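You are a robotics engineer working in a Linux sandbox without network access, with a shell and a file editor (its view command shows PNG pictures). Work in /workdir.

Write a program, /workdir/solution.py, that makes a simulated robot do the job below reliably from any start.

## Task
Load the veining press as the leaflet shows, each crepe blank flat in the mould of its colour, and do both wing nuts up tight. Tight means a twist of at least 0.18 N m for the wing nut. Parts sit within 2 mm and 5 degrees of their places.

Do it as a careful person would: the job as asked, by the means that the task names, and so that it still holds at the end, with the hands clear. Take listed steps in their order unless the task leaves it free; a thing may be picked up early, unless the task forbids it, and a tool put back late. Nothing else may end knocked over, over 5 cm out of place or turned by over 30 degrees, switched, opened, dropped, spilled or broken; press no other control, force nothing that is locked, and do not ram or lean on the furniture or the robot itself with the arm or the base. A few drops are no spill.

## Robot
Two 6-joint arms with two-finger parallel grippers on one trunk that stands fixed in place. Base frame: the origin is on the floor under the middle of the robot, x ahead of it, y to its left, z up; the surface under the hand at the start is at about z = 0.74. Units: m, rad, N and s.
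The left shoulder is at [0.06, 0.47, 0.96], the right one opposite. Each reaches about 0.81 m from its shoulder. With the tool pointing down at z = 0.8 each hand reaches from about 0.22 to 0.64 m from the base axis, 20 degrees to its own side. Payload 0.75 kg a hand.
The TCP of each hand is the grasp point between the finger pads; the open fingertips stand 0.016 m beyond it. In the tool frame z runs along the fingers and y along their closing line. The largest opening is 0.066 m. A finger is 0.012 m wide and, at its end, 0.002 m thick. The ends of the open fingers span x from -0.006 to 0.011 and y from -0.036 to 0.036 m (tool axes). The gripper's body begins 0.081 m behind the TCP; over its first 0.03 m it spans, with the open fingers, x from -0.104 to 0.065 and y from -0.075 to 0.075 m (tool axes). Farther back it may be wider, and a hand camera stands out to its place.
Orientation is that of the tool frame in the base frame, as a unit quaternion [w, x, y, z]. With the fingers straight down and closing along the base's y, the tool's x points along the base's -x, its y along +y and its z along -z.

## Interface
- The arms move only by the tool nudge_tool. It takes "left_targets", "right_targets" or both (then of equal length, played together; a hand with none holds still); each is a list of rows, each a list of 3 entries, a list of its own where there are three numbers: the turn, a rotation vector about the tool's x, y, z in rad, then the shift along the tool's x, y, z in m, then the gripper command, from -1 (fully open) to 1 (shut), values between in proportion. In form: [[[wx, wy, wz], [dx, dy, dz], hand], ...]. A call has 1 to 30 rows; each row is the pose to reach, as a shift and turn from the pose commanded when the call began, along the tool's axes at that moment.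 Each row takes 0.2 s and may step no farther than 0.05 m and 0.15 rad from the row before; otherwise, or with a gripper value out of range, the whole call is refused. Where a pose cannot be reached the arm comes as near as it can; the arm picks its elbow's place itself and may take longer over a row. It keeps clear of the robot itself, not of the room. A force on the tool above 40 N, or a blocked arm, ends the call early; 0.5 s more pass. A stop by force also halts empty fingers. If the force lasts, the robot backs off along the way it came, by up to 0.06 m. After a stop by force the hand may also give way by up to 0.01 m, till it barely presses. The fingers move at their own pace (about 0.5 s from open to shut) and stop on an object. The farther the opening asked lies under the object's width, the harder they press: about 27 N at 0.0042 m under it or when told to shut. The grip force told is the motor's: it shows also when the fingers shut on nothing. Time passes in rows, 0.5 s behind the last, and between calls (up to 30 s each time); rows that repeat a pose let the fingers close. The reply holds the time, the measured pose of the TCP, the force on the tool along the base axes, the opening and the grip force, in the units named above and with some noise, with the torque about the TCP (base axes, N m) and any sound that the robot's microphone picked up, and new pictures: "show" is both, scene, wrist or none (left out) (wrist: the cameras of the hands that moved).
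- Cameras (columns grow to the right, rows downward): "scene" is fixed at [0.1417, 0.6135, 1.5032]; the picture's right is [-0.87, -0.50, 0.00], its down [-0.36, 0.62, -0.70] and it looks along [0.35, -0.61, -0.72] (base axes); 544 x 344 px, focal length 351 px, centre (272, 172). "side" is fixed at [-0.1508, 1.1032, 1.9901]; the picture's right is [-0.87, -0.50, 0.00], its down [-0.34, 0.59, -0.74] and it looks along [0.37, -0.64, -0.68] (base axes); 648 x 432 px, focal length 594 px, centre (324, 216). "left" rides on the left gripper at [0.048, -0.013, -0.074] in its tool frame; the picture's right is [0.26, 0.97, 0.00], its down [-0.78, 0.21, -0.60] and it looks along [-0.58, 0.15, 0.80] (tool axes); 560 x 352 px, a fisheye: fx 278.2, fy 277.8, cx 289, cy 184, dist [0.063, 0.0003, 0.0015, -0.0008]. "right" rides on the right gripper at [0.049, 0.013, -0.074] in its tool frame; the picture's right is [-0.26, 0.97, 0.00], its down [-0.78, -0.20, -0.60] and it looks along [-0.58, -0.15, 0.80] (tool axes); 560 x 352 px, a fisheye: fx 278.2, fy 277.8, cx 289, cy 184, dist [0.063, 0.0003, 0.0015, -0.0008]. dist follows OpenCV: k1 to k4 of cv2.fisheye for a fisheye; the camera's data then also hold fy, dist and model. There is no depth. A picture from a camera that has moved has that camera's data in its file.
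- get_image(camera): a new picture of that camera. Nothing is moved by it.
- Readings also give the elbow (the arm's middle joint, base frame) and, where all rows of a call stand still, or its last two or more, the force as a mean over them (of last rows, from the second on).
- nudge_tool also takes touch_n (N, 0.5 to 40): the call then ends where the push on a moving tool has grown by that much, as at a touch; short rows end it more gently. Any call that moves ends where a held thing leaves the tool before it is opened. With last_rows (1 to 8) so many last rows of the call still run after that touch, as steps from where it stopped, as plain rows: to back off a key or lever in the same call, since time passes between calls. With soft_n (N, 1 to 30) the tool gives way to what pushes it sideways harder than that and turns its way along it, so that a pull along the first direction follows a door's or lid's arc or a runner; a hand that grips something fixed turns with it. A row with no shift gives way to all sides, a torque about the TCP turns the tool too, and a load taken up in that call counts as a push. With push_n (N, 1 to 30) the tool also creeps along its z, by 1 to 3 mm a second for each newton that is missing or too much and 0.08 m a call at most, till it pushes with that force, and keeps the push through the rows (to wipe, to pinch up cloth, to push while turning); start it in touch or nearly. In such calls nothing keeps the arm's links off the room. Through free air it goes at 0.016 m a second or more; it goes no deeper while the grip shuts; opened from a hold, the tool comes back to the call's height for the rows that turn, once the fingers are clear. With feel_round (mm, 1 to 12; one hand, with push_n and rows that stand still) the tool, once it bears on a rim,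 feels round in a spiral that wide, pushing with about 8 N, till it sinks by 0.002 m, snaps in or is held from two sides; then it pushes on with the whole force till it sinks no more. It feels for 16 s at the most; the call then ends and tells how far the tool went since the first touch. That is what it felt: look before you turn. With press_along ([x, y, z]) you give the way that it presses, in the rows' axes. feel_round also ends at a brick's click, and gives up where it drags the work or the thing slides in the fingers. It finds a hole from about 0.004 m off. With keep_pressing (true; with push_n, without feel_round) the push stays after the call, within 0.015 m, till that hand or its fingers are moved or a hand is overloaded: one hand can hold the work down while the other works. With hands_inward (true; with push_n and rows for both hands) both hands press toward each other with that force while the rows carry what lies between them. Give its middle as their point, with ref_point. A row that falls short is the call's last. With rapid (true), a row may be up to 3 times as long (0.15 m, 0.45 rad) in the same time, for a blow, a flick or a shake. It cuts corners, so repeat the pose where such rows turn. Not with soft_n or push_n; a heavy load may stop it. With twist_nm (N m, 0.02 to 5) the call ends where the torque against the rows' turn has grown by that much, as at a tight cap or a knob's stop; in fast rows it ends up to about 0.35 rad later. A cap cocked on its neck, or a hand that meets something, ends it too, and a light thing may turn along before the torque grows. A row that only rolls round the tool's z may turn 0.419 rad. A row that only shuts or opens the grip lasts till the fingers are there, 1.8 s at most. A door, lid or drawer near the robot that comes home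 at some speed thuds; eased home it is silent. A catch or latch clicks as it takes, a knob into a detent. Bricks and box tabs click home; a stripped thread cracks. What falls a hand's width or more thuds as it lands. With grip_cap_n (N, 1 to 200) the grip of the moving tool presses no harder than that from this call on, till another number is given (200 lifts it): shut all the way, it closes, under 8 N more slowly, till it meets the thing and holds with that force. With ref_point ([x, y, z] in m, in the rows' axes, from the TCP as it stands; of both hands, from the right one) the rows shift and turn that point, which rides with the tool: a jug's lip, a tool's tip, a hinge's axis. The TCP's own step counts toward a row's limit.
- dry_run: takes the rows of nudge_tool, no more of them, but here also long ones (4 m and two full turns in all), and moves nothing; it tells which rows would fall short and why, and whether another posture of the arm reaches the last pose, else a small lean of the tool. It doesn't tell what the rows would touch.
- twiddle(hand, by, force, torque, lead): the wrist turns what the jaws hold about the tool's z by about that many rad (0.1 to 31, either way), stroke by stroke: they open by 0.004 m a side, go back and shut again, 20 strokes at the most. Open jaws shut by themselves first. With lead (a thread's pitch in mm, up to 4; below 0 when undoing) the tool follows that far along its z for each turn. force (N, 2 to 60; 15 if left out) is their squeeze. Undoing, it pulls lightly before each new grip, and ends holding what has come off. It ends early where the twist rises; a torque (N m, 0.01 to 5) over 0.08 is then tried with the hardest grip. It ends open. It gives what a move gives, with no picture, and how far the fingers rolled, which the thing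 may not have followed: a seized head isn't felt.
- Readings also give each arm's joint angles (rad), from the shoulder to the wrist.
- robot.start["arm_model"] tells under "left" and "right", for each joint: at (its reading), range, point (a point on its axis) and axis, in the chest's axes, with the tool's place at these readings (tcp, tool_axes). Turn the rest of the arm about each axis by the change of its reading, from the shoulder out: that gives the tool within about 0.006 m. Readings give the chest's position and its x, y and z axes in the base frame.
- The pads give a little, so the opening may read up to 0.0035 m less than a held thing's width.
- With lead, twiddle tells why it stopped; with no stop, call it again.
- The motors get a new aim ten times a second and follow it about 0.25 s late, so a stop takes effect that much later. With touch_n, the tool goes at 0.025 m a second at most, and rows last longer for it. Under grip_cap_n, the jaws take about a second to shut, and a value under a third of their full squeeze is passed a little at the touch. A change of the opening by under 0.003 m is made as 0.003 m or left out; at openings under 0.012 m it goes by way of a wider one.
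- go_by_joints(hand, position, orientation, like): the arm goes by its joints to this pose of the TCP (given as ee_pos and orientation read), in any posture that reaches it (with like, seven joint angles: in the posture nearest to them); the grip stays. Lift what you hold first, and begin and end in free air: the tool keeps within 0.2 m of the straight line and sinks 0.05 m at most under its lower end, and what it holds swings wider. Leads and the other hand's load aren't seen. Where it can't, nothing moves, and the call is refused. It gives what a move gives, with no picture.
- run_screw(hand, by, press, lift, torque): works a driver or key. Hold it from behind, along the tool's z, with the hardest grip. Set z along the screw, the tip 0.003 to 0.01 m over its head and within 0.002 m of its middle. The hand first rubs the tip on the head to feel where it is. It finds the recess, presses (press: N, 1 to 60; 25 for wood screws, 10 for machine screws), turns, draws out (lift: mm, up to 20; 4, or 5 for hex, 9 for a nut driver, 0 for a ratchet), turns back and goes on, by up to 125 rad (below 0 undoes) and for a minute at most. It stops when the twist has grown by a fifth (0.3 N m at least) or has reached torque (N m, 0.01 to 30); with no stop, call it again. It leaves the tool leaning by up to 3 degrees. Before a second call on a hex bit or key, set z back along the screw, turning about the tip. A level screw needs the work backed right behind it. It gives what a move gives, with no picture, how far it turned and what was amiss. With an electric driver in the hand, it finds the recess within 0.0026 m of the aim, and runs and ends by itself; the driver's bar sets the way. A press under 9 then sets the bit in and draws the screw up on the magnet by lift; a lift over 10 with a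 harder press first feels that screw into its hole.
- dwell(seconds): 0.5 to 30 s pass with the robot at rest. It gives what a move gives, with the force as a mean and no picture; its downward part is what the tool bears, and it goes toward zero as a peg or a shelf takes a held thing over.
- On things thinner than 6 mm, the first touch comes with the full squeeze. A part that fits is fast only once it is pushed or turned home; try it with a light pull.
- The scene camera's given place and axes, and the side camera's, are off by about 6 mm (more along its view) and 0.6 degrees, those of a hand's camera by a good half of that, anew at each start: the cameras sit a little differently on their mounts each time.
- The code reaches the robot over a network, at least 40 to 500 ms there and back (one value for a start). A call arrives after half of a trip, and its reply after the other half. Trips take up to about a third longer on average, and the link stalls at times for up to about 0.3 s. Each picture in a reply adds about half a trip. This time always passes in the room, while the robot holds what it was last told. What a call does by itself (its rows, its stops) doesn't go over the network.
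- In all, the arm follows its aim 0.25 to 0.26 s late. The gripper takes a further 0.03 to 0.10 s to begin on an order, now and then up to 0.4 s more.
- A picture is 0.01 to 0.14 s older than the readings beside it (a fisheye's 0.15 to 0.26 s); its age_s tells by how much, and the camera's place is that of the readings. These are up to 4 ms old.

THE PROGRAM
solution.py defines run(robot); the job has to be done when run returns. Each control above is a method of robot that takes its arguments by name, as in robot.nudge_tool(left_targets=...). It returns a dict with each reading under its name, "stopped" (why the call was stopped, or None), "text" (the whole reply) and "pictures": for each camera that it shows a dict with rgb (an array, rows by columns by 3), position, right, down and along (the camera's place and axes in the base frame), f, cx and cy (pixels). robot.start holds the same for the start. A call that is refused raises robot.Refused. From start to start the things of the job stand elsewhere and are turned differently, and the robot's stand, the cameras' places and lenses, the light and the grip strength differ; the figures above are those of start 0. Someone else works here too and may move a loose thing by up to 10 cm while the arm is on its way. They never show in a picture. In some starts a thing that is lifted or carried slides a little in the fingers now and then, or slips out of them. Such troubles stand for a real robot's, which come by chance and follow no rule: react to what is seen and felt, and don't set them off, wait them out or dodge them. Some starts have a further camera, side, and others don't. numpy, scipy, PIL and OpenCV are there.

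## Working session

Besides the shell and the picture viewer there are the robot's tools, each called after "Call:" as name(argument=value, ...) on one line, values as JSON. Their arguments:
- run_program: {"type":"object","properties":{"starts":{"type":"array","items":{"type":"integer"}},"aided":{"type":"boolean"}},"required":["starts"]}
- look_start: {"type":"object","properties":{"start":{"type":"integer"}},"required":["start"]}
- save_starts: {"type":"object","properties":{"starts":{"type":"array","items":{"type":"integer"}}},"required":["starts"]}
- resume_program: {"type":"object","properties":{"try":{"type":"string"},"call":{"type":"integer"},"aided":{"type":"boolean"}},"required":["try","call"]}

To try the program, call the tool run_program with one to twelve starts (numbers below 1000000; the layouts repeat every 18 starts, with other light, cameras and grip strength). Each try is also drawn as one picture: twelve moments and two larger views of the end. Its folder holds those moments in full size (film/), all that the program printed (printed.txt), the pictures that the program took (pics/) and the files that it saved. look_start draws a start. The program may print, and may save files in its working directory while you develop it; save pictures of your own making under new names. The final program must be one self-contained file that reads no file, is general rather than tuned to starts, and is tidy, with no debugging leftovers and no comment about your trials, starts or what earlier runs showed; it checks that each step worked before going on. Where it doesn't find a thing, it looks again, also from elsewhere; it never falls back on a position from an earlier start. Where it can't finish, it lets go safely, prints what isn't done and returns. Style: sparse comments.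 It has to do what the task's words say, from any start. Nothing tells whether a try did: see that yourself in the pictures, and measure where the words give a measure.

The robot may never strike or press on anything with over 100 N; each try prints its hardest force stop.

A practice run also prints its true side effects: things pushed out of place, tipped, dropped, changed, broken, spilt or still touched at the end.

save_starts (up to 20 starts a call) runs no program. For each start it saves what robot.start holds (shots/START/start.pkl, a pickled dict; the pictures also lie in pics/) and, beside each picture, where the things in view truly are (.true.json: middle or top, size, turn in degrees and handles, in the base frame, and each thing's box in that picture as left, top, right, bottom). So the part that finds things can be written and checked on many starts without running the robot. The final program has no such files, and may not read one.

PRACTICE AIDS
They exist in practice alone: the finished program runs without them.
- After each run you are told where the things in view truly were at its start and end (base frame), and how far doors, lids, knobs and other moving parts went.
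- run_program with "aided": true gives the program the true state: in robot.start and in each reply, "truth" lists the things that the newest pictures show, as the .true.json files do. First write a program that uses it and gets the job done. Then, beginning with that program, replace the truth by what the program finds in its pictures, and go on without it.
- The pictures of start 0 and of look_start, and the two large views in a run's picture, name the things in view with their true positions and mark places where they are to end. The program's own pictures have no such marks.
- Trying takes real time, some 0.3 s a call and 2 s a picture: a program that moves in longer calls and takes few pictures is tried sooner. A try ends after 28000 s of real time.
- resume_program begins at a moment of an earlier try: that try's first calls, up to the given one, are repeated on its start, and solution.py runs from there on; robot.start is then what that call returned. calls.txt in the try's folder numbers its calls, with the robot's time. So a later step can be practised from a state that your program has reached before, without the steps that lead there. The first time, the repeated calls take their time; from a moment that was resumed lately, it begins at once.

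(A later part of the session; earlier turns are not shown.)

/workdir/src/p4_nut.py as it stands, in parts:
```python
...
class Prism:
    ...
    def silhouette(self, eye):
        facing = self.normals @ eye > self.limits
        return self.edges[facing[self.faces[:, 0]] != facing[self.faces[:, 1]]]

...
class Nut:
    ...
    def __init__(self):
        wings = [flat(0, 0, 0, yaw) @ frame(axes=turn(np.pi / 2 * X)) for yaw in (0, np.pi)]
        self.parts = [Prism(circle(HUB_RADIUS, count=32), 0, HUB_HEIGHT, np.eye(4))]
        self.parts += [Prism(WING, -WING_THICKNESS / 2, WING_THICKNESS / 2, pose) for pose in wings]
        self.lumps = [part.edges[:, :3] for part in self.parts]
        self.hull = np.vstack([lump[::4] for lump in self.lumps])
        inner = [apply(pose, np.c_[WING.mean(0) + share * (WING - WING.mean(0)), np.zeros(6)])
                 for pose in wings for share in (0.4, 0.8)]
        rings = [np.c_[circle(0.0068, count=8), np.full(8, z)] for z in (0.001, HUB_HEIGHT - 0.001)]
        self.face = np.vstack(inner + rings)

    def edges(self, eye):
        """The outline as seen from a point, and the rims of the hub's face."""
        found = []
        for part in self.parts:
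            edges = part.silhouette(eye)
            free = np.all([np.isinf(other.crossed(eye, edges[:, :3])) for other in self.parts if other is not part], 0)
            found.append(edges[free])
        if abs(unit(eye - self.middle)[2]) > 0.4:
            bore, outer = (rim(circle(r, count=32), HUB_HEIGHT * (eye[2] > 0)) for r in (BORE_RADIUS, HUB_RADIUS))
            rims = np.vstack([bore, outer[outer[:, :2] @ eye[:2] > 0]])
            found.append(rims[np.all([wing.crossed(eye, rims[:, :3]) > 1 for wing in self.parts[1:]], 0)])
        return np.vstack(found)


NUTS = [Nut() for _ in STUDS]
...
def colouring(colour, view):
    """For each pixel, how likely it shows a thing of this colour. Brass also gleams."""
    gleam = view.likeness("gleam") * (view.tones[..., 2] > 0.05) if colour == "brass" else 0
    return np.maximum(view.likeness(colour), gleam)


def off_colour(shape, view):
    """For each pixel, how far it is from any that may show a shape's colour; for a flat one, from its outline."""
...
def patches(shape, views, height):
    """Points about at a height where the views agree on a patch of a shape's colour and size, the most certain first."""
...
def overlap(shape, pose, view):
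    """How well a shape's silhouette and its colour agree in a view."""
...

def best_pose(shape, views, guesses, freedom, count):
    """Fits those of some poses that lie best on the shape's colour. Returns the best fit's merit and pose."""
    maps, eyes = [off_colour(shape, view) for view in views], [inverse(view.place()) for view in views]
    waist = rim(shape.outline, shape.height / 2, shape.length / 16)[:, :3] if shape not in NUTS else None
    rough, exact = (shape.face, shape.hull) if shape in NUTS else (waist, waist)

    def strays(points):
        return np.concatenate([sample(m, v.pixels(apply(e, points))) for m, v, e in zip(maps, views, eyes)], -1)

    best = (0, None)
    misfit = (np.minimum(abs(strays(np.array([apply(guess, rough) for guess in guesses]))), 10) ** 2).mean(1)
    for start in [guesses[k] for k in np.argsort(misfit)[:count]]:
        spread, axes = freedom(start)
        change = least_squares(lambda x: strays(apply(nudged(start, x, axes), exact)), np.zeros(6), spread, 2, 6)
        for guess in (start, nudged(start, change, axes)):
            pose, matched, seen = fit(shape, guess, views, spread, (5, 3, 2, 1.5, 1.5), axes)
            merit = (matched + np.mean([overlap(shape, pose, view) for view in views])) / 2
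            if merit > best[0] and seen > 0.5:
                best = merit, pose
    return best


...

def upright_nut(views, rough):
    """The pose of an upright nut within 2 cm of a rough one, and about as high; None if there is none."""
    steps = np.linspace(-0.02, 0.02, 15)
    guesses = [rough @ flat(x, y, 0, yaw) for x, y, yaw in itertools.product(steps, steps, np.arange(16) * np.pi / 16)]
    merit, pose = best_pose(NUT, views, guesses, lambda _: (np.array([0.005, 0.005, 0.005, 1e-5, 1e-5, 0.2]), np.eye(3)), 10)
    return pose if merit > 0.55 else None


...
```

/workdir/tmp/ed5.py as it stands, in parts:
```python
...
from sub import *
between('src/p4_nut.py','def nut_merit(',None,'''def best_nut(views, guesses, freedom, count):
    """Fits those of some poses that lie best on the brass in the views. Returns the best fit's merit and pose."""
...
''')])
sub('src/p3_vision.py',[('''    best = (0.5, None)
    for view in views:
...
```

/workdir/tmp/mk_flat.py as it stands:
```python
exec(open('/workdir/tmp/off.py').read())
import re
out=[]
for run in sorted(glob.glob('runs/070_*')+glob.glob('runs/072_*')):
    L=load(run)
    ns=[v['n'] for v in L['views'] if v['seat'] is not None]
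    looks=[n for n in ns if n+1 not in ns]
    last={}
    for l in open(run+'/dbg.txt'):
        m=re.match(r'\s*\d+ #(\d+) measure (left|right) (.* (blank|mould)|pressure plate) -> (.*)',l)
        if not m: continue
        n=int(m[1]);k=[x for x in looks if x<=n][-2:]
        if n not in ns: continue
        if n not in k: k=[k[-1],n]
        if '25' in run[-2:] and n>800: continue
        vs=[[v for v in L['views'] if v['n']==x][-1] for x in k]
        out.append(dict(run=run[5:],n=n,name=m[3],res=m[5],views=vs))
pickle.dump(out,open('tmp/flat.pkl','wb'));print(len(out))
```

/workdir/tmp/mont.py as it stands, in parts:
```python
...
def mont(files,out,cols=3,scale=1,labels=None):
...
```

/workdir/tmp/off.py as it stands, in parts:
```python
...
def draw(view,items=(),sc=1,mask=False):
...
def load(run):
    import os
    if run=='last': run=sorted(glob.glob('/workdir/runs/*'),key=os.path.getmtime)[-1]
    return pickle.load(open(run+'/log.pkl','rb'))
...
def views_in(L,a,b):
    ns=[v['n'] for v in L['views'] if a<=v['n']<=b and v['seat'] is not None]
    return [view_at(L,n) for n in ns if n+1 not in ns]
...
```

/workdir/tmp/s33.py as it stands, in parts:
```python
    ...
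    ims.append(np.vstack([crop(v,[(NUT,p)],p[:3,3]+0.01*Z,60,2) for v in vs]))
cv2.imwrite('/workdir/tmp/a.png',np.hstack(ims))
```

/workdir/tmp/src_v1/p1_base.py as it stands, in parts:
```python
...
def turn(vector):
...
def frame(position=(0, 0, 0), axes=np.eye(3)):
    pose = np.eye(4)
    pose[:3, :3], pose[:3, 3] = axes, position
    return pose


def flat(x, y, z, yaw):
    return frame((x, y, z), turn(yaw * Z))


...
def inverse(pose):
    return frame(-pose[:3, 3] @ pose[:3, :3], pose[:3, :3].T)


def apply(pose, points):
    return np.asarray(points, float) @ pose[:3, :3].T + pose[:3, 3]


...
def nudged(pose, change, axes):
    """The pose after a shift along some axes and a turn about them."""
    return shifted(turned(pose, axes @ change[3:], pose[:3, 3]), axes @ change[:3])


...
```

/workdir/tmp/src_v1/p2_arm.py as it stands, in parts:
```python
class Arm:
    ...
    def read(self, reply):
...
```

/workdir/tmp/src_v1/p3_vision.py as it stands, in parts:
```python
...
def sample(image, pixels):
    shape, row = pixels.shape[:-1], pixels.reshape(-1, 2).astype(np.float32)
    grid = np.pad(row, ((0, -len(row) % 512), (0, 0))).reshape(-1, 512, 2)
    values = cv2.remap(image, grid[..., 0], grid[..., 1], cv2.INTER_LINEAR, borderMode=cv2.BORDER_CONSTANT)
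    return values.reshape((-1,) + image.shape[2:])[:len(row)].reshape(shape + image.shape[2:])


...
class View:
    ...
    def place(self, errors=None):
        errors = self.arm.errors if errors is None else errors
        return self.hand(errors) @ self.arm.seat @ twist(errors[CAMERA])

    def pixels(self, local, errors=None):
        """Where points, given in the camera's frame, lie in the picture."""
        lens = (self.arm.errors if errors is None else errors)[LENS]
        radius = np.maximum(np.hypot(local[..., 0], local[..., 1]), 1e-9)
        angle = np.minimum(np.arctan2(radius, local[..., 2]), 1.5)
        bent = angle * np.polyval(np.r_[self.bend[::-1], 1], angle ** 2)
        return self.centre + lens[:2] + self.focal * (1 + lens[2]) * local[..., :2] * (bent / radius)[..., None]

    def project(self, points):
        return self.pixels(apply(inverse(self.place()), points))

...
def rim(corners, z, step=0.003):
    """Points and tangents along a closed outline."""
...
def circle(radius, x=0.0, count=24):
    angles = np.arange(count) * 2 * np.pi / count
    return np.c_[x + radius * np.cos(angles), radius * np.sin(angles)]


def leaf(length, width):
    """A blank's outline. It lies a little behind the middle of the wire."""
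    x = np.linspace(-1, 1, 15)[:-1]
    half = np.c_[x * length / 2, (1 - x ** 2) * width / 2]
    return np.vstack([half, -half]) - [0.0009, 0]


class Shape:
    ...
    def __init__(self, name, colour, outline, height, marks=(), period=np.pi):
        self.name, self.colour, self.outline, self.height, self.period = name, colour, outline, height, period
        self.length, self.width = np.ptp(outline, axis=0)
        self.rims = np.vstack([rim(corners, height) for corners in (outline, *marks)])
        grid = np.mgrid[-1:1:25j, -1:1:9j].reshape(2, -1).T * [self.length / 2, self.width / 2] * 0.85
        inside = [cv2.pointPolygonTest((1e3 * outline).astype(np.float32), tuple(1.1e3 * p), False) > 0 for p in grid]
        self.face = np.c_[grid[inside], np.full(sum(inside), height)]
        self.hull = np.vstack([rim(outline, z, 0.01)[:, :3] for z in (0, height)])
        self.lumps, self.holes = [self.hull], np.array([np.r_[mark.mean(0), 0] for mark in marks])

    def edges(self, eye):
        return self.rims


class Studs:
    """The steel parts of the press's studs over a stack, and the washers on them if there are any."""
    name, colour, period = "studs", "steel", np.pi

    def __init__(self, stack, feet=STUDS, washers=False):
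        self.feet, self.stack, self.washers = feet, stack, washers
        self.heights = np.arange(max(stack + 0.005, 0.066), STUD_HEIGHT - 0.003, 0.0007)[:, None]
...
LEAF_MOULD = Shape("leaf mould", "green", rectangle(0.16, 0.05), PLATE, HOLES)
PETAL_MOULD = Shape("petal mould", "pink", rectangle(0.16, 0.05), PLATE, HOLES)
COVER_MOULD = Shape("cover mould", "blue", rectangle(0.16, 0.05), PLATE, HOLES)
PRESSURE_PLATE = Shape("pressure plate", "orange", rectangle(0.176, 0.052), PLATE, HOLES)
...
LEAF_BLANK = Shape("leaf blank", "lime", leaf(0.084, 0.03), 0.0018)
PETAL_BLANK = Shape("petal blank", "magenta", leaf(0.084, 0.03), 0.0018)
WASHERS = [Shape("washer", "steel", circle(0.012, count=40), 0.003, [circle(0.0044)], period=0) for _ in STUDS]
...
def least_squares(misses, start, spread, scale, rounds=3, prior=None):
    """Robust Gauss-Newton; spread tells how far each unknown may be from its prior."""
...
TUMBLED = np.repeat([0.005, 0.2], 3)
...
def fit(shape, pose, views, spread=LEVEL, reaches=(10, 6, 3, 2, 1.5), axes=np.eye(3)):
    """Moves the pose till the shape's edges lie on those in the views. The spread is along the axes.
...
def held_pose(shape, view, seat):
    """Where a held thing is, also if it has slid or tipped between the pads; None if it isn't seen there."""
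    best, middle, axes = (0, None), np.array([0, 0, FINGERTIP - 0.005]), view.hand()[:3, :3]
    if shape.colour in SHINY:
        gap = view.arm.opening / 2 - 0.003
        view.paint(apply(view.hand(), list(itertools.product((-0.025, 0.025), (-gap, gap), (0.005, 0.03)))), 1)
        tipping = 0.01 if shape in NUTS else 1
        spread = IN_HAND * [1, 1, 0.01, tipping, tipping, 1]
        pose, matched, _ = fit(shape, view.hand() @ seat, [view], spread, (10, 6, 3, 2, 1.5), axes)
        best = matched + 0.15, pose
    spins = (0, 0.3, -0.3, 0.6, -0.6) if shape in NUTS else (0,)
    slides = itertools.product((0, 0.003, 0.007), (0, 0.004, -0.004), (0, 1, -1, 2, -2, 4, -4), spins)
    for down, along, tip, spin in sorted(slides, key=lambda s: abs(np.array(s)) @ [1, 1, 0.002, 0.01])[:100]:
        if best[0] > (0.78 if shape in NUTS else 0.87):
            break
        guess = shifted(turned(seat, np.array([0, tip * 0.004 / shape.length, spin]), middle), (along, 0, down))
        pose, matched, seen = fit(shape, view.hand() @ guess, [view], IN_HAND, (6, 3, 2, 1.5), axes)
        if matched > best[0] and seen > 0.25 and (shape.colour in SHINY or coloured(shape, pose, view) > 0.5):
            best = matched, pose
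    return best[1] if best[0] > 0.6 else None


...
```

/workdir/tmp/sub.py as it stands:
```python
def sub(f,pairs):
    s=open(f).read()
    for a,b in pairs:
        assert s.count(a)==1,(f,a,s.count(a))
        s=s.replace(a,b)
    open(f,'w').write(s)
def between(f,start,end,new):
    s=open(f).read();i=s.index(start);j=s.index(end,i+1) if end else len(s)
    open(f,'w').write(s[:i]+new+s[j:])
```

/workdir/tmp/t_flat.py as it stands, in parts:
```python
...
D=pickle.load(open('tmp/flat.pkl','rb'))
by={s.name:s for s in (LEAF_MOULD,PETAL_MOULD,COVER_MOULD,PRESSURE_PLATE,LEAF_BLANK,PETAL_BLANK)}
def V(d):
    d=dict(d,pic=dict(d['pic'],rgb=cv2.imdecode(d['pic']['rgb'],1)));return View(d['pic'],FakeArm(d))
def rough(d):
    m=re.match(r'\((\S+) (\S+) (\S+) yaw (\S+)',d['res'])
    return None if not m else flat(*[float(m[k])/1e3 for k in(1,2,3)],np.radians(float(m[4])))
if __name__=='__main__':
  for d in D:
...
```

```bash
cd /workdir; python3 - <<'E'
exec(open('tmp/sub.py').read())
f='src/p3_vision.py'
sub(f,[('''        self.lumps, self.holes = [self.hull], np.array([np.r_[mark.mean(0), 0] for mark in marks])

    def edges(self, eye):
        return self.rims
''','''        self.lumps, self.holes = [self.hull], np.array([np.r_[mark.mean(0), 0] for mark in marks])
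        self.middle = height / 2 * Z

    def edges(self, eye):
        return self.rims

    def contour(self, eye):
        """Points on the silhouette as seen from a point."""
        edges = rim(self.outline, 0, self.length / 16)
        far = (np.cross(edges[:, 3:], Z) * (edges[:, :3] - eye)).sum(1) > 0
        return edges[:, :3] + np.outer(far == (eye[2] > 0), self.height * Z)
'''),
('''    half = np.c_[x * length / 2, (1 - x ** 2) * width / 2]
''','''    half = np.c_[x * length / 2, (x ** 2 - 1) * width / 2]
'''),
('''    slides = itertools.product((0, 0.003, 0.007), (0, 0.004, -0.004), (0, 1, -1, 2, -2, 4, -4), spins)
    for down, along, tip, spin in sorted(slides, key=lambda s: abs(np.array(s)) @ [1, 1, 0.002, 0.01])[:100]:
''','''    slides = itertools.product((0, 0.003, -0.003, 0.007, -0.006), (0, 0.004, -0.004), (0, 1, -1, 2, -2, 4, -4), spins)
    for down, along, tip, spin in sorted(slides, key=lambda s: abs(np.array(s)) @ [1, 1, 0.002, 0.01])[:140]:
''')])
f='src/p4_nut.py'
sub(f,[('''    def edges(self, eye):
        """The outline as seen from a point, and''','''    def contour(self, eye):
        """Points that lie within the silhouette."""
        return self.hull

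    def edges(self, eye):
        """The outline as seen from a point, and''')])
between(f,'def best_pose','def upright_nut','''def merit_of(shape, pose, views):
    """From 0 to 1, how well a pose agrees with the edges and the colours in some views."""
    if pose is None:
        return 0
    _, matched, seen = fit(shape, pose, views, np.full(6, 1e-6), (1.5,))
    return (matched + np.mean([overlap(shape, pose, view) for view in views])) / 2 * (seen > 0.4)


def best_pose(shape, views, guesses, freedom, count):
    """Fits those of some poses that lie best on the shape's colour. Returns the best fit's merit and pose."""
    maps, eyes = [off_colour(shape, view) for view in views], [inverse(view.place()) for view in views]

    def strays(points):
        return np.concatenate([sample(m, v.pixels(apply(e, p))) for m, v, e, p in zip(maps, views, eyes, points)], -1)

    best, probes = (0, None), shape.face if shape in NUTS else shape.contour(Z) + shape.middle * -1
    misfit = np.minimum(abs(strays([np.array([apply(guess, probes) for guess in guesses])] * len(views))), 10) ** 2
    for start in [guesses[k] for k in np.argsort(misfit.mean(1))[:count]]:
        spread, axes = freedom(start)
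        contours = [shape.contour(inverse(eye @ start)[:3, 3]) for eye in eyes]
        change = least_squares(lambda x: strays([apply(nudged(start, x, axes), points) for points in contours]),
                               np.zeros(6), spread, 2, 6)
        for guess in (start, nudged(start, change, axes)):
            pose, matched, seen = fit(shape, guess, views, spread, (5, 3, 2, 1.5, 1.5), axes)
            merit = (matched + np.mean([overlap(shape, pose, view) for view in views])) / 2
            if merit > best[0] and seen > 0.5:
                best = merit, pose
    return best


def leaning_pose(shape, views, spot):
    """The merit and the pose of a flat thing that several views show about at a point, however it is tipped."""
    tips = itertools.product(np.arange(24) * np.pi / 24, np.arange(-0.6, 0.7, 0.2), np.arange(-1.4, 1.5, 0.2))
    guesses = [frame(spot, turn(yaw * Z) @ turn(pitch * Y) @ turn(roll * X)) @ frame(-shape.middle)
               for yaw, pitch, roll in tips]
    return best_pose(shape, views, guesses, lambda _: (TUMBLED * [2, 2, 2, 1, 1, 1], np.eye(3)), 20)


''')
E
python3 tmp/t_flat.py '072_start(19|20) .*(mould|plate)|072_start30 .*blank' | cut -c5-
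```

```text
start19 #285 leaf mould old (562.2 377.7 765.4 yaw 94.6 tilt 0.9) m 0.99 ov 0.97 | 1 new (565.0 380.5 753.8 yaw 95.4 tilt 8.2) merit 0.71 1.0s
start19 #304 leaf mould old (555.9 411.6 736.1 yaw 94.5 tilt 1.1) m 0.51 ov 0.67 | 1 new (559.2 374.8 750.3 yaw 90.8 tilt 14.1) merit 0.64 1.1s
start19 #312 leaf mould  | 1 new (556.5 383.7 762.3 yaw 97.2 tilt 9.3) merit 0.63 0.9s
start19 #319 leaf mould old (557.1 378.6 765.9 yaw 94.8 tilt 0.7) m 0.99 ov 0.97 | 1 new (563.0 381.0 745.9 yaw 94.6 tilt 9.1) merit 0.67 1.2s
start19 #351 leaf mould old (310.5 -10.3 762.1 yaw -24.2 tilt 0.1) m 0.90 ov 0.96 | 1 new (310.5 -10.3 762.1 yaw 155.8 tilt 0.1) merit 0.93 1.2s
start19 #372 leaf mould old (311.4 -8.1 762.4 yaw 155.9 tilt 0.8) m 0.90 ov 0.91 | 1 new (296.8 -15.7 734.7 yaw 156.0 tilt 3.4) merit 0.63 1.2s
start19 #457 petal mould old (411.0 365.7 766.2 yaw 94.5 tilt 0.4) m 0.98 ov 0.98 | 1 new (411.0 365.7 766.2 yaw 94.5 tilt 0.4) merit 0.98 1.2s
start19 #497 petal mould old (310.2 -11.1 776.1 yaw -24.3 tilt 0.4) m 0.91 ov 0.95 | 1 new (310.0 -10.4 762.3 yaw 155.7 tilt 9.1) merit 0.70 1.1s
start19 #517 petal mould old (310.8 -8.6 776.3 yaw 155.7 tilt 0.2) m 0.91 ov 0.89 | 1 new (304.9 -5.9 776.3 yaw 155.7 tilt 0.2) merit 0.77 1.2s
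start19 #542 cover mould old (638.2 383.8 765.6 yaw 94.6 tilt 0.2) m 0.99 ov 0.98 | 1 new (643.8 380.7 756.2 yaw 95.1 tilt 14.8) merit 0.71 1.3s
start19 #586 cover mould old (310.7 -10.7 790.3 yaw -24.2 tilt 0.4) m 0.88 ov 0.93 | 1 new (309.9 -13.0 786.9 yaw 157.8 tilt 3.6) merit 0.70 1.3s
start19 #590 pressure plate old (486.4 371.7 765.8 yaw 94.6 tilt 0.8) m 0.90 ov 0.94 | 3 new (607.7 573.8 751.5 yaw 53.0 tilt 81.8) merit 0.43 1.2s
start19 #631 pressure plate old (309.9 -10.1 804.1 yaw -24.1 tilt 0.2) m 0.84 ov 0.84 | 1 new (301.1 -25.6 746.8 yaw 89.8 tilt 33.8) merit 0.35 1.4s
start19 #820 pressure plate old (310.5 -8.0 803.8 yaw 155.7 tilt 1.0) m 0.79 ov 0.74 | 2 new (282.7 -14.5 810.2 yaw 76.0 tilt 47.8) merit 0.36 1.5s
start19 #852 pressure plate old (310.2 -8.2 804.0 yaw 155.7 tilt 0.5) m 0.83 ov 0.76 | 2 new (303.9 -6.9 757.7 yaw 66.9 tilt 29.3) merit 0.36 1.6s
start19 #1151 pressure plate old (304.7 -13.8 804.0 yaw 158.7 tilt 0.5) m 0.75 ov 0.74 | 2 new None merit 0.00 1.5s
start20 #228 leaf mould old (600.6 224.5 765.9 yaw 92.5 tilt 0.3) m 0.99 ov 0.98 | 1 new (606.4 228.4 748.5 yaw 95.6 tilt 13.8) merit 0.67 1.2s
start20 #274 leaf mould old (307.6 -29.1 762.3 yaw -15.6 tilt 0.2) m 0.91 ov 0.93 | 1 new (306.2 -34.6 758.3 yaw 164.8 tilt 30.5) merit 0.69 1.3s
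start20 #294 leaf mould old (307.6 -27.4 762.0 yaw 164.3 tilt 0.3) m 0.90 ov 0.94 | 1 new (302.9 -26.1 762.0 yaw 164.3 tilt 0.3) merit 0.80 1.2s
start20 #355 petal mould old (448.4 217.8 766.1 yaw 92.6 tilt 0.4) m 0.97 ov 0.99 | 1 new (448.4 217.8 766.1 yaw 92.6 tilt 0.4) merit 0.98 1.2s
start20 #397 petal mould old (307.8 -28.7 776.3 yaw -15.8 tilt 0.2) m 0.93 ov 0.96 | 1 new (306.2 -34.3 771.8 yaw 164.9 tilt 31.9) merit 0.71 1.1s
start20 #416 petal mould old (307.7 -26.6 776.6 yaw 164.1 tilt 0.3) m 0.89 ov 0.95 | 1 new (298.8 -24.1 776.7 yaw 164.1 tilt 0.2) merit 0.80 1.2s
start20 #442 cover mould old (676.4 228.2 766.2 yaw 92.5 tilt 0.2) m 1.00 ov 0.97 | 1 new (676.5 228.2 766.2 yaw 92.5 tilt 0.2) merit 0.98 1.2s
start20 #465 cover mould old (340.0 431.7 739.8 yaw 29.9 tilt 1.0) m 1.00 ov 0.98 | 1 new (337.2 430.7 728.5 yaw 30.0 tilt 8.5) merit 0.75 1.2s
start20 #506 cover mould old (306.9 -27.3 790.3 yaw -16.0 tilt 0.2) m 0.88 ov 0.94 | 1 new (307.0 -28.9 787.7 yaw 165.1 tilt 2.6) merit 0.78 1.1s
start20 #510 pressure plate old (524.8 221.2 765.7 yaw 92.6 tilt 0.3) m 0.93 ov 0.95 | 2 new (522.2 227.1 753.5 yaw 91.6 tilt 14.3) merit 0.65 1.2s
start20 #554 pressure plate old (307.2 -27.3 804.0 yaw -16.0 tilt 0.5) m 0.82 ov 0.80 | 2 new (289.5 -36.0 760.8 yaw -1.4 tilt 63.8) merit 0.50 1.4s
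start20 #914 pressure plate old (306.0 -26.9 804.2 yaw 164.8 tilt 0.9) m 0.81 ov 0.76 | 2 new None merit 0.00 1.4s
start30 #266 leaf blank old (629.6 -328.5 767.0 yaw -94.8 tilt 0.8) m 0.85 ov 0.99 | 1 new (629.8 -326.9 766.7 yaw 85.1 tilt 0.8) merit 0.93 1.0s
start30 #287 leaf blank old (637.9 -339.1 747.6 yaw -95.9 tilt 15.6) m 0.58 ov 0.78 | 1 new (638.4 -328.1 764.7 yaw 85.6 tilt 27.9) merit 0.91 1.1s
start30 #295 leaf blank old (638.9 -329.9 762.2 yaw -93.8 tilt 24.5) m 0.67 ov 0.90 | 1 new (639.8 -325.8 761.8 yaw 90.4 tilt 28.4) merit 0.82 1.2s
start30 #313 leaf blank  | 1 new (636.8 -342.6 765.3 yaw 85.3 tilt 29.0) merit 0.81 0.9s
start30 #320 leaf blank old (643.4 -372.2 743.1 yaw -100.1 tilt 18.2) m 0.58 ov 0.70 | 1 new (637.0 -342.7 764.8 yaw 86.4 tilt 28.0) merit 0.84 1.2s
start30 #328 leaf blank  | 1 new (636.6 -342.4 764.6 yaw 86.6 tilt 26.4) merit 0.89 0.9s
start30 #336 leaf blank old (635.9 -341.6 761.7 yaw -91.6 tilt 8.6) m 0.64 ov 0.81 | 1 new (636.5 -341.9 765.1 yaw 87.6 tilt 24.5) merit 0.88 1.1s
start30 #355 leaf blank  | 1 new (620.1 -353.1 767.1 yaw 127.7 tilt 15.8) merit 0.96 0.8s
start30 #363 leaf blank old (620.7 -353.3 766.6 yaw -53.2 tilt 13.7) m 0.91 ov 0.99 | 1 new (619.8 -352.0 766.8 yaw 126.8 tilt 14.2) merit 0.95 1.0s
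start30 #448 petal blank old (564.7 -322.5 766.6 yaw -94.6 tilt 1.4) m 0.89 ov 0.91 | 1 new (564.8 -321.1 766.1 yaw 84.9 tilt 3.2) merit 0.90 1.0s
```

```bash
cd /workdir; python3 - <<'E'
import sys
exec(open('tmp/t_flat.py').read().split("if __name__")[0])
ims=[]
for d in D:
    if (d['run'][-2:],d['n']) not in (('20',465),('19',304),('20',228)): continue
    shape=by[d['name']];vs=[V(x) for x in d['views']];r=rough(d)
    if d['n']==304: r=flat(.5571,.3786,.7659,np.radians(94.8))
    print(patches(shape,vs,r[2,3]))
    for v in vs:
        c=shape.contour(inverse(inverse(v.place())@r)[:3,3]);px=v.project(apply(r,c))
        m=off_colour(shape,v);print(np.round(sample(m,px)).astype(int))
        im=draw(v);im[(colouring(shape.colour,v)>0.5),2]=255
        for u in px: cv2.circle(im,tuple(np.round(u).astype(int)),1,(0,255,255),-1)
        ims.append(im)
mont(ims,'tmp/a.png',2)
E
```

```text
[array([0.56, 0.38, 0.75])]
[ 1  1  1  1  0  0 -1 -2 -2  0  0  1  0  0  0  0  1  0  0  0  1  1  0  0  0  0  0  0  1  0 -1  0  0  0  0  1  1  1  1  1  1  1]
[ 1  1  0  1  0  1  0  0  0  0 -1  1  0  1  1  2  1  1  1  1  1  1  1  0  1  1  1  0  1  1  1  1  1  1  1  1  1  1  0  1  1  1]
[array([0.61, 0.23, 0.75])]
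[ 1  1  1  0  0  0  0  0  0 -1  0  0  0  0  0  1  0  0  0  0  1  1  0  0  0  0  0  0  0  0  0  1  1  1  1  1  1  1  1  0  1  0]
[ 0  1  1  1 -1  0  0  1  1  1  0  1  1  1  1  1  0  0 -1  0  0  0  0 -1  0  0  0 -1 -1 -1 -1  0  0 -1  0  0  0  0  1  0  1  1]
[array([0.33, 0.43, 0.72])]
[ 1  0  0  1  1  0  1  0  0  0  1  0  0  0  0  1 -1 -1 -1 -1  0  0  1  1  0  1  0  1  0  0  0  0  1  1  0  1  1  1  0  0  0  0]
[ 0 -1  0  0  0 -1  0 -1  0  0  0  0  0  0  0  0  1  0  1  1  0  0  0  0  0  0  1  1  1  0  1  1  1  1  1  1  1  1  1  1  1  0]
```

View /workdir/tmp/a.png

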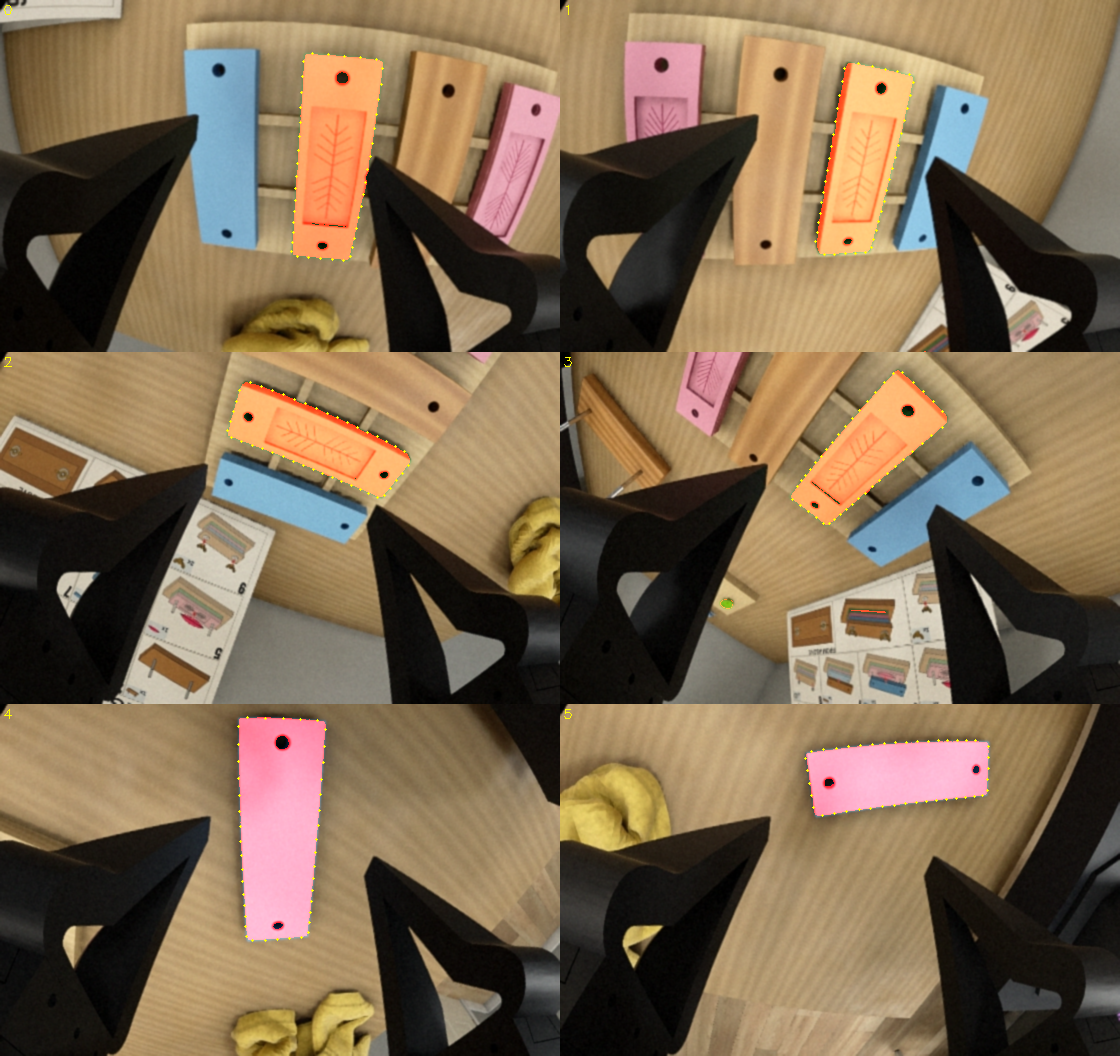

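```bash
cd /workdir; python3 - <<'E'
exec(open('tmp/sub.py').read())
f='src/p4_nut.py'
sub(f,[('''        change = least_squares(lambda x: strays([apply(nudged(start, x, axes), points) for points in contours]),
                               np.zeros(6), spread, 2, 6)
''','''        change = np.zeros(6)
        for scale in (2,) if shape in NUTS else (12, 5, 2):
            change = least_squares(lambda x: strays([apply(nudged(start, x, axes), points) for points in contours]),
                                   change, spread, scale, 6)
'''),('TUMBLED * [2, 2, 2, 1, 1, 1], np.eye(3)), 20)','FREE * [1, 1, 1, 3, 3, 1.5], np.eye(3)), 14)')])
E
python3 tmp/t_flat.py '072_start(19|20) .*(mould)|072_start30 .*blank' | cut -c5-
```

```text
start19 #285 leaf mould old (562.2 377.7 765.4 yaw 94.6 tilt 0.9) m 0.99 ov 0.97 | 1 new (562.2 377.6 765.4 yaw 94.6 tilt 0.9) merit 0.98 1.0s
start19 #304 leaf mould old (555.9 411.6 736.1 yaw 94.5 tilt 1.1) m 0.51 ov 0.67 | 1 new (557.1 378.5 765.6 yaw 94.8 tilt 0.3) merit 0.97 1.1s
start19 #312 leaf mould  | 1 new (557.2 378.5 765.8 yaw 94.8 tilt 0.2) merit 0.97 0.9s
start19 #319 leaf mould old (557.1 378.6 765.9 yaw 94.8 tilt 0.7) m 0.99 ov 0.97 | 1 new (563.2 379.5 758.8 yaw 94.4 tilt 21.1) merit 0.74 1.0s
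start19 #351 leaf mould old (310.5 -10.3 762.1 yaw -24.2 tilt 0.1) m 0.90 ov 0.96 | 1 new (310.5 -10.3 762.1 yaw 155.8 tilt 0.1) merit 0.93 1.0s
start19 #372 leaf mould old (311.4 -8.1 762.4 yaw 155.9 tilt 0.8) m 0.90 ov 0.91 | 1 new (298.6 -12.1 752.5 yaw 156.0 tilt 26.0) merit 0.70 1.0s
start19 #457 petal mould old (411.0 365.7 766.2 yaw 94.5 tilt 0.4) m 0.98 ov 0.98 | 1 new (411.0 365.7 766.2 yaw 94.5 tilt 0.4) merit 0.98 1.0s
start19 #497 petal mould old (310.2 -11.1 776.1 yaw -24.3 tilt 0.4) m 0.91 ov 0.95 | 1 new (310.2 -11.1 776.1 yaw 155.7 tilt 0.4) merit 0.93 1.0s
start19 #517 petal mould old (310.8 -8.6 776.3 yaw 155.7 tilt 0.2) m 0.91 ov 0.89 | 1 new (310.8 -8.6 776.3 yaw 155.7 tilt 0.2) merit 0.90 1.0s
start19 #542 cover mould old (638.2 383.8 765.6 yaw 94.6 tilt 0.2) m 0.99 ov 0.98 | 1 new (638.2 383.8 765.6 yaw 94.6 tilt 0.3) merit 0.99 1.0s
start19 #586 cover mould old (310.7 -10.7 790.3 yaw -24.2 tilt 0.4) m 0.88 ov 0.93 | 1 new (310.7 -10.7 790.3 yaw 155.8 tilt 0.4) merit 0.90 1.0s
start20 #228 leaf mould old (600.6 224.5 765.9 yaw 92.5 tilt 0.3) m 0.99 ov 0.98 | 1 new (601.5 225.3 762.8 yaw 93.2 tilt 2.5) merit 0.83 1.0s
start20 #274 leaf mould old (307.6 -29.1 762.3 yaw -15.6 tilt 0.2) m 0.91 ov 0.93 | 1 new (307.6 -29.1 762.3 yaw 164.4 tilt 0.2) merit 0.92 1.0s
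start20 #294 leaf mould old (307.6 -27.4 762.0 yaw 164.3 tilt 0.3) m 0.90 ov 0.94 | 1 new (307.6 -27.4 762.0 yaw 164.3 tilt 0.3) merit 0.92 1.0s
start20 #355 petal mould old (448.4 217.8 766.1 yaw 92.6 tilt 0.4) m 0.97 ov 0.99 | 1 new (448.4 217.8 766.1 yaw 92.6 tilt 0.4) merit 0.98 1.0s
start20 #397 petal mould old (307.8 -28.7 776.3 yaw -15.8 tilt 0.2) m 0.93 ov 0.96 | 1 new (307.8 -28.7 776.3 yaw 164.2 tilt 0.2) merit 0.94 1.0s
start20 #416 petal mould old (307.7 -26.6 776.6 yaw 164.1 tilt 0.3) m 0.89 ov 0.95 | 1 new (307.7 -26.6 776.6 yaw 164.1 tilt 0.4) merit 0.93 1.0s
start20 #442 cover mould old (676.4 228.2 766.2 yaw 92.5 tilt 0.2) m 1.00 ov 0.97 | 1 new (676.4 228.2 766.2 yaw 92.5 tilt 0.2) merit 0.98 0.9s
start20 #465 cover mould old (340.0 431.7 739.8 yaw 29.9 tilt 1.0) m 1.00 ov 0.98 | 1 new (340.0 431.7 739.8 yaw 29.9 tilt 1.0) merit 0.99 1.0s
start20 #506 cover mould old (306.9 -27.3 790.3 yaw -16.0 tilt 0.2) m 0.88 ov 0.94 | 1 new (306.9 -27.3 790.3 yaw 164.0 tilt 0.2) merit 0.91 1.0s
start30 #266 leaf blank old (629.6 -328.5 767.0 yaw -94.8 tilt 0.8) m 0.85 ov 0.99 | 1 new (629.8 -326.9 766.7 yaw 85.2 tilt 0.6) merit 0.93 0.9s
start30 #287 leaf blank old (637.9 -339.1 747.6 yaw -95.9 tilt 15.6) m 0.58 ov 0.78 | 1 new (638.4 -328.1 764.7 yaw 85.6 tilt 27.9) merit 0.92 1.0s
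start30 #295 leaf blank old (638.9 -329.9 762.2 yaw -93.8 tilt 24.5) m 0.67 ov 0.90 | 1 new (638.6 -327.2 764.3 yaw 84.6 tilt 27.4) merit 0.84 1.0s
start30 #313 leaf blank  | 1 new (636.8 -342.7 765.5 yaw 85.4 tilt 28.9) merit 0.82 0.8s
start30 #320 leaf blank old (643.4 -372.2 743.1 yaw -100.1 tilt 18.2) m 0.58 ov 0.70 | 1 new (637.0 -343.1 764.7 yaw 86.3 tilt 27.9) merit 0.86 1.0s
start30 #328 leaf blank  | 1 new (636.6 -342.8 764.5 yaw 86.2 tilt 27.0) merit 0.90 0.8s
start30 #336 leaf blank old (635.9 -341.6 761.7 yaw -91.6 tilt 8.6) m 0.64 ov 0.81 | 1 new (636.5 -341.8 765.0 yaw 87.6 tilt 24.5) merit 0.87 1.0s
start30 #355 leaf blank  | 1 new (620.1 -353.1 767.1 yaw 127.7 tilt 15.9) merit 0.96 0.8s
start30 #363 leaf blank old (620.7 -353.3 766.6 yaw -53.2 tilt 13.7) m 0.91 ov 0.99 | 1 new (619.8 -352.0 766.8 yaw 126.8 tilt 14.1) merit 0.94 0.9s
start30 #448 petal blank old (564.7 -322.5 766.6 yaw -94.6 tilt 1.4) m 0.89 ov 0.91 | 1 new (564.8 -320.7 766.4 yaw 85.7 tilt 1.2) merit 0.90 0.9s
```

```bash
cd /workdir; python3 - <<'E'
exec(open('tmp/sub.py').read())
sub('src/p3_vision.py',[('''        self.middle = height / 2 * Z
''','''        self.middle, self.probes = height / 2 * Z, rim(outline, height / 2, self.length / 16)[:, :3]
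''')])
sub('src/p4_nut.py',[('''        self.face = np.vstack(inner + rings)
''','''        self.probes = np.vstack(inner + rings)
'''),('''    best, probes = (0, None), shape.face if shape in NUTS else shape.contour(Z) + shape.middle * -1
    misfit = np.minimum(abs(strays([np.array([apply(guess, probes) for guess in guesses])] * len(views))), 10) ** 2
    for start in [guesses[k] for k in np.argsort(misfit.mean(1))[:count]]:
''','''    best, probes = (0, None), np.array([apply(guess, shape.probes) for guess in guesses])
    misfit = (np.minimum(abs(strays([probes] * len(views))), 10) ** 2).mean(1)
    for start in [guesses[k] for k in np.argsort(misfit)[:count]]:
'''),('np.eye(3)), 14)\n\n\ndef upright','np.eye(3)), 30)\n\n\ndef upright')])
sub('src/p3_vision.py',[('self.middle, self.probes = height / 2 * Z, rim(outline, height / 2, self.length / 16)[:, :3]','self.middle, self.probes = height / 2 * Z, rim(outline, height / 2, self.length / 16)[:, :3]')])
E
grep -n '\.face' src/*.py; sed -i 's/(.\* (blank|mould)|pressure plate)/(.* (blank|mould)|pressure plate|washer)/' tmp/mk_flat.py; python3 tmp/mk_flat.py; sed -i 's/LEAF_BLANK,PETAL_BLANK)}/LEAF_BLANK,PETAL_BLANK,WASHERS[0])}/' tmp/t_flat.py; python3 tmp/t_flat.py '072.*washer' | cut -c5-
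```

```text
src/p3_vision.py:167:        self.face = np.c_[grid[inside], np.full(sum(inside), height)]
src/p3_vision.py:289:    points = apply(pose, shape.face)
src/p4_nut.py:25:        self.edges, self.faces = np.array(edges), np.array(faces)
src/p4_nut.py:31:        return self.edges[facing[self.faces[:, 0]] != facing[self.faces[:, 1]]]
315
start18 #575 washer old (440.6 -175.0 766.5 yaw -97.3 tilt 1.4) m 0.90 ov 0.86 | 1 new (440.6 -175.0 766.5 yaw 139.6 tilt 0.8) merit 0.90 1.7s
start18 #608 washer old (241.8 -6.1 818.4 yaw 59.7 tilt 1.4) m 0.73 ov 0.90 | 1 new (241.8 -6.1 818.3 yaw 133.5 tilt 1.4) merit 0.82 1.8s
start18 #612 washer old (406.9 -290.4 766.8 yaw -93.7 tilt 2.8) m 0.94 ov 0.87 | 1 new (406.9 -290.4 766.8 yaw 101.5 tilt 2.8) merit 0.91 1.7s
start18 #650 washer old (372.3 -27.2 818.6 yaw 52.8 tilt 0.7) m 0.90 ov 0.96 | 2 new (241.1 -5.8 817.6 yaw 27.4 tilt 0.3) merit 0.85 1.7s
start19 #636 washer old (415.2 -171.8 766.6 yaw -96.8 tilt 0.6) m 1.00 ov 0.86 | 1 new (415.2 -171.8 766.6 yaw 172.0 tilt 0.6) merit 0.93 1.7s
start19 #675 washer old (250.9 18.4 818.4 yaw 75.1 tilt 1.0) m 0.73 ov 0.92 | 1 new (250.9 18.4 818.4 yaw 112.3 tilt 1.1) merit 0.83 1.8s
start19 #679 washer old (400.4 -291.6 767.2 yaw -96.7 tilt 1.0) m 0.99 ov 0.87 | 1 new (400.4 -291.6 767.2 yaw 159.4 tilt 1.1) merit 0.94 1.7s
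start19 #766 washer old (370.8 -36.3 818.5 yaw 56.6 tilt 1.0) m 0.81 ov 0.93 | 2 new (370.8 -36.3 818.5 yaw 32.0 tilt 1.4) merit 0.88 1.7s
start20 #561 washer old (431.2 -230.3 766.7 yaw -93.5 tilt 1.0) m 0.99 ov 0.83 | 1 new (431.2 -230.3 766.7 yaw 22.0 tilt 1.1) merit 0.91 1.7s
start20 #616 washer old (244.2 -8.6 818.6 yaw 61.2 tilt 1.2) m 0.81 ov 0.95 | 2 new (244.2 -8.7 818.6 yaw 135.5 tilt 1.2) merit 0.89 1.8s
start20 #621 washer old (423.7 -351.1 766.7 yaw -93.5 tilt 1.0) m 0.98 ov 0.81 | 1 new (423.7 -351.0 766.7 yaw 91.3 tilt 1.2) merit 0.90 1.7s
start20 #651 washer old (371.1 -45.1 818.4 yaw 61.6 tilt 0.6) m 0.85 ov 0.88 | 1 new (371.1 -45.1 818.4 yaw 172.4 tilt 0.5) merit 0.88 1.7s
start26 #630 washer old (430.6 -263.6 766.5 yaw -86.4 tilt 1.2) m 0.93 ov 0.82 | 2 new (430.6 -263.6 766.5 yaw 132.2 tilt 1.4) merit 0.89 1.7s
start26 #670 washer old (258.5 31.6 818.6 yaw 73.7 tilt 1.9) m 0.84 ov 0.96 | 2 new (258.5 31.6 818.6 yaw 71.1 tilt 1.8) merit 0.91 1.8s
start26 #674 washer old (431.5 -383.7 766.0 yaw -87.9 tilt 0.6) m 0.98 ov 0.79 | 1 new (431.5 -383.7 766.1 yaw 11.7 tilt 0.5) merit 0.89 1.6s
start26 #709 washer old (381.0 -16.5 818.4 yaw 62.2 tilt 2.1) m 0.82 ov 0.87 | 2 new (381.0 -16.5 818.5 yaw 48.3 tilt 2.2) merit 0.86 1.8s
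start29 #561 washer old (446.7 -274.2 766.6 yaw -91.7 tilt 0.8) m 0.96 ov 0.75 | 2 new (446.7 -274.2 766.6 yaw 131.0 tilt 2.7) merit 0.84 1.7s
start29 #610 washer old (262.7 26.3 819.0 yaw 68.1 tilt 0.7) m 0.87 ov 0.92 | 1 new (262.7 26.3 819.0 yaw 49.5 tilt 0.6) merit 0.89 1.7s
start29 #615 washer old (443.4 -394.1 766.5 yaw -80.4 tilt 0.2) m 1.00 ov 0.85 | 1 new (443.4 -394.1 766.5 yaw 152.2 tilt 0.2) merit 0.93 1.8s
start29 #690 washer old (377.2 -40.0 818.5 yaw 82.2 tilt 0.6) m 0.87 ov 0.90 | 1 new (377.2 -40.0 818.5 yaw 78.6 tilt 0.3) merit 0.89 1.9s
start30 #588 washer old (434.9 -251.6 766.7 yaw -95.5 tilt 0.6) m 0.95 ov 0.83 | 1 new (434.9 -251.6 766.7 yaw 98.9 tilt 0.8) merit 0.90 1.8s
start30 #619 washer old (256.7 4.0 818.8 yaw 62.4 tilt 1.0) m 0.84 ov 0.90 | 1 new (256.7 4.0 818.9 yaw 130.3 tilt 1.1) merit 0.88 1.9s
start30 #623 washer old (425.0 -372.1 766.3 yaw -93.7 tilt 0.8) m 0.99 ov 0.84 | 1 new (425.0 -372.1 766.3 yaw 72.9 tilt 0.8) merit 0.92 1.8s
start30 #656 washer old (384.1 -30.0 818.6 yaw 65.3 tilt 0.9) m 0.88 ov 0.94 | 1 new (384.1 -30.0 818.6 yaw 56.0 tilt 0.2) merit 0.93 1.8s
start31 #535 washer old (448.5 -283.3 766.1 yaw -99.8 tilt 1.2) m 0.90 ov 0.54 | 2 new (440.2 -281.4 761.0 yaw 97.7 tilt 81.3) merit 0.51 1.7s
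start31 #571 washer old (252.1 15.1 818.1 yaw 65.8 tilt 1.5) m 0.79 ov 0.89 | 1 new (252.1 15.1 818.1 yaw 31.0 tilt 1.6) merit 0.85 1.9s
start31 #575 washer old (432.5 -401.5 766.7 yaw -90.4 tilt 1.2) m 1.00 ov 0.84 | 1 new (432.5 -401.5 766.7 yaw 138.5 tilt 1.2) merit 0.92 1.8s
start31 #606 washer old (380.6 -16.3 818.7 yaw 46.5 tilt 0.7) m 0.93 ov 0.97 | 1 new (380.6 -16.2 818.6 yaw 102.1 tilt 0.6) merit 0.95 1.7s
```

```bash
cd /workdir; python3 - <<'E'
import sys
exec(open('tmp/t_flat.py').read().split("if __name__")[0])
L=load('runs/072_start25')
vs=views_in(L,644,704)
for v in vs:
    out=[]
    for s in (WASHERS[0],PRESSURE_PLATE,PETAL_BLANK,LEAF_BLANK,LEAF_MOULD,PETAL_MOULD,COVER_MOULD):
        sp=[p for p in patches(s,[v],0.755) if 0.16<p[0]<0.76 and abs(p[1])<0.6]
        out.append(s.name[:7]+' '+' '.join('%d,%d'%(p[0]*100,p[1]*100) for p in sp))
    print(v.n,' | '.join(out))
E
```

```text
644 washer 21,8 45,-29 43,-41 | pressur 33,-6 39,-40 20,0 | petal b 40,-4 | leaf bl  | leaf mo  | petal m 30,0 | cover m 65,30
646 washer 45,-29 44,-41 | pressur 22,-1 33,-6 | petal b 40,-5 | leaf bl  | leaf mo  | petal m 30,1 | cover m 66,29
649 washer 44,-29 | pressur  | petal b  | leaf bl  | leaf mo  | petal m  | cover m 53,-59
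651 washer 44,-30 74,18 | pressur  | petal b  | leaf bl  | leaf mo  | petal m  | cover m 54,-58 65,28
654 washer 45,-29 | pressur 30,-1 17,1 | petal b  | leaf bl  | leaf mo  | petal m 30,-1 | cover m 65,25
656 washer 45,-29 | pressur 45,-58 | petal b  | leaf bl  | leaf mo  | petal m  | cover m 
658 washer  | pressur 46,-58 | petal b  | leaf bl  | leaf mo  | petal m  | cover m 
660 washer 43,-41 44,-28 34,2 | pressur 37,-7 42,-46 | petal b 40,-4 | leaf bl  | leaf mo  | petal m 35,0 | cover m 
663 washer 45,-30 | pressur 49,25 | petal b  | leaf bl  | leaf mo  | petal m  | cover m 
665 washer 45,-29 43,-41 | pressur 22,1 32,-3 40,-31 48,28 | petal b  | leaf bl  | leaf mo  | petal m 30,0 | cover m 64,26
668 washer 45,-28 24,11 43,-40 74,-7 38,4 58,-55 | pressur 17,-28 31,-5 49,30 | petal b 40,-4 | leaf bl  | leaf mo  | petal m 31,2 | cover m 60,-57 65,32
670 washer 44,-27 43,-40 | pressur 47,-46 59,-47 35,-8 | petal b  | leaf bl  | leaf mo  | petal m 35,0 | cover m 62,37
673 washer 38,-4 | pressur 40,-26 36,-3 | petal b  | leaf bl  | leaf mo  | petal m 35,-2 | cover m 
676 washer  | pressur 38,0 | petal b 41,-3 | leaf bl  | leaf mo  | petal m 33,-9 | cover m 
678 washer 22,0 37,-7 61,-59 | pressur 24,-2 37,-1 | petal b  | leaf bl  | leaf mo  | petal m 30,-2 | cover m 
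680 washer 38,-7 61,-59 | pressur 19,-1 28,-5 39,-2 | petal b  | leaf bl  | leaf mo  | petal m 31,-3 | cover m 
682 washer 47,-55 31,-16 | pressur 16,26 47,27 38,-3 | petal b  | leaf bl  | leaf mo 35,-3 | petal m 33,-8 | cover m 63,29
684 washer 33,-8 | pressur 27,-3 48,19 37,-2 | petal b  | leaf bl  | leaf mo 36,-2 | petal m 31,-4 | cover m 
686 washer 39,-9 24,-1 | pressur 37,17 24,-3 17,16 19,-26 | petal b  | leaf bl  | leaf mo  | petal m 30,-2 | cover m 
688 washer  | pressur 23,5 48,23 38,-2 | petal b  | leaf bl  | leaf mo 37,-4 | petal m 37,-8 | cover m 
691 washer  | pressur  | petal b  | leaf bl  | leaf mo  | petal m  | cover m 64,28
694 washer  | pressur 16,27 47,26 30,0 | petal b  | leaf bl  | leaf mo 30,-2 | petal m  | cover m 64,30
697 washer 47,-55 29,-12 60,-58 | pressur 42,1 47,21 19,-51 | petal b 41,-4 | leaf bl  | leaf mo 36,-3 | petal m 32,-7 | cover m 
699 washer 38,-7 | pressur 33,1 17,17 19,-39 | petal b  | leaf bl  | leaf mo  | petal m 30,-2 | cover m 
701 washer 21,-10 36,-17 | pressur 48,18 49,52 48,34 31,2 16,30 | petal b  | leaf bl  | leaf mo 31,-1 | petal m 29,-6 | cover m 64,33
703 washer  | pressur 49,27 | petal b  | leaf bl  | leaf mo  | petal m  | cover m 64,28
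```

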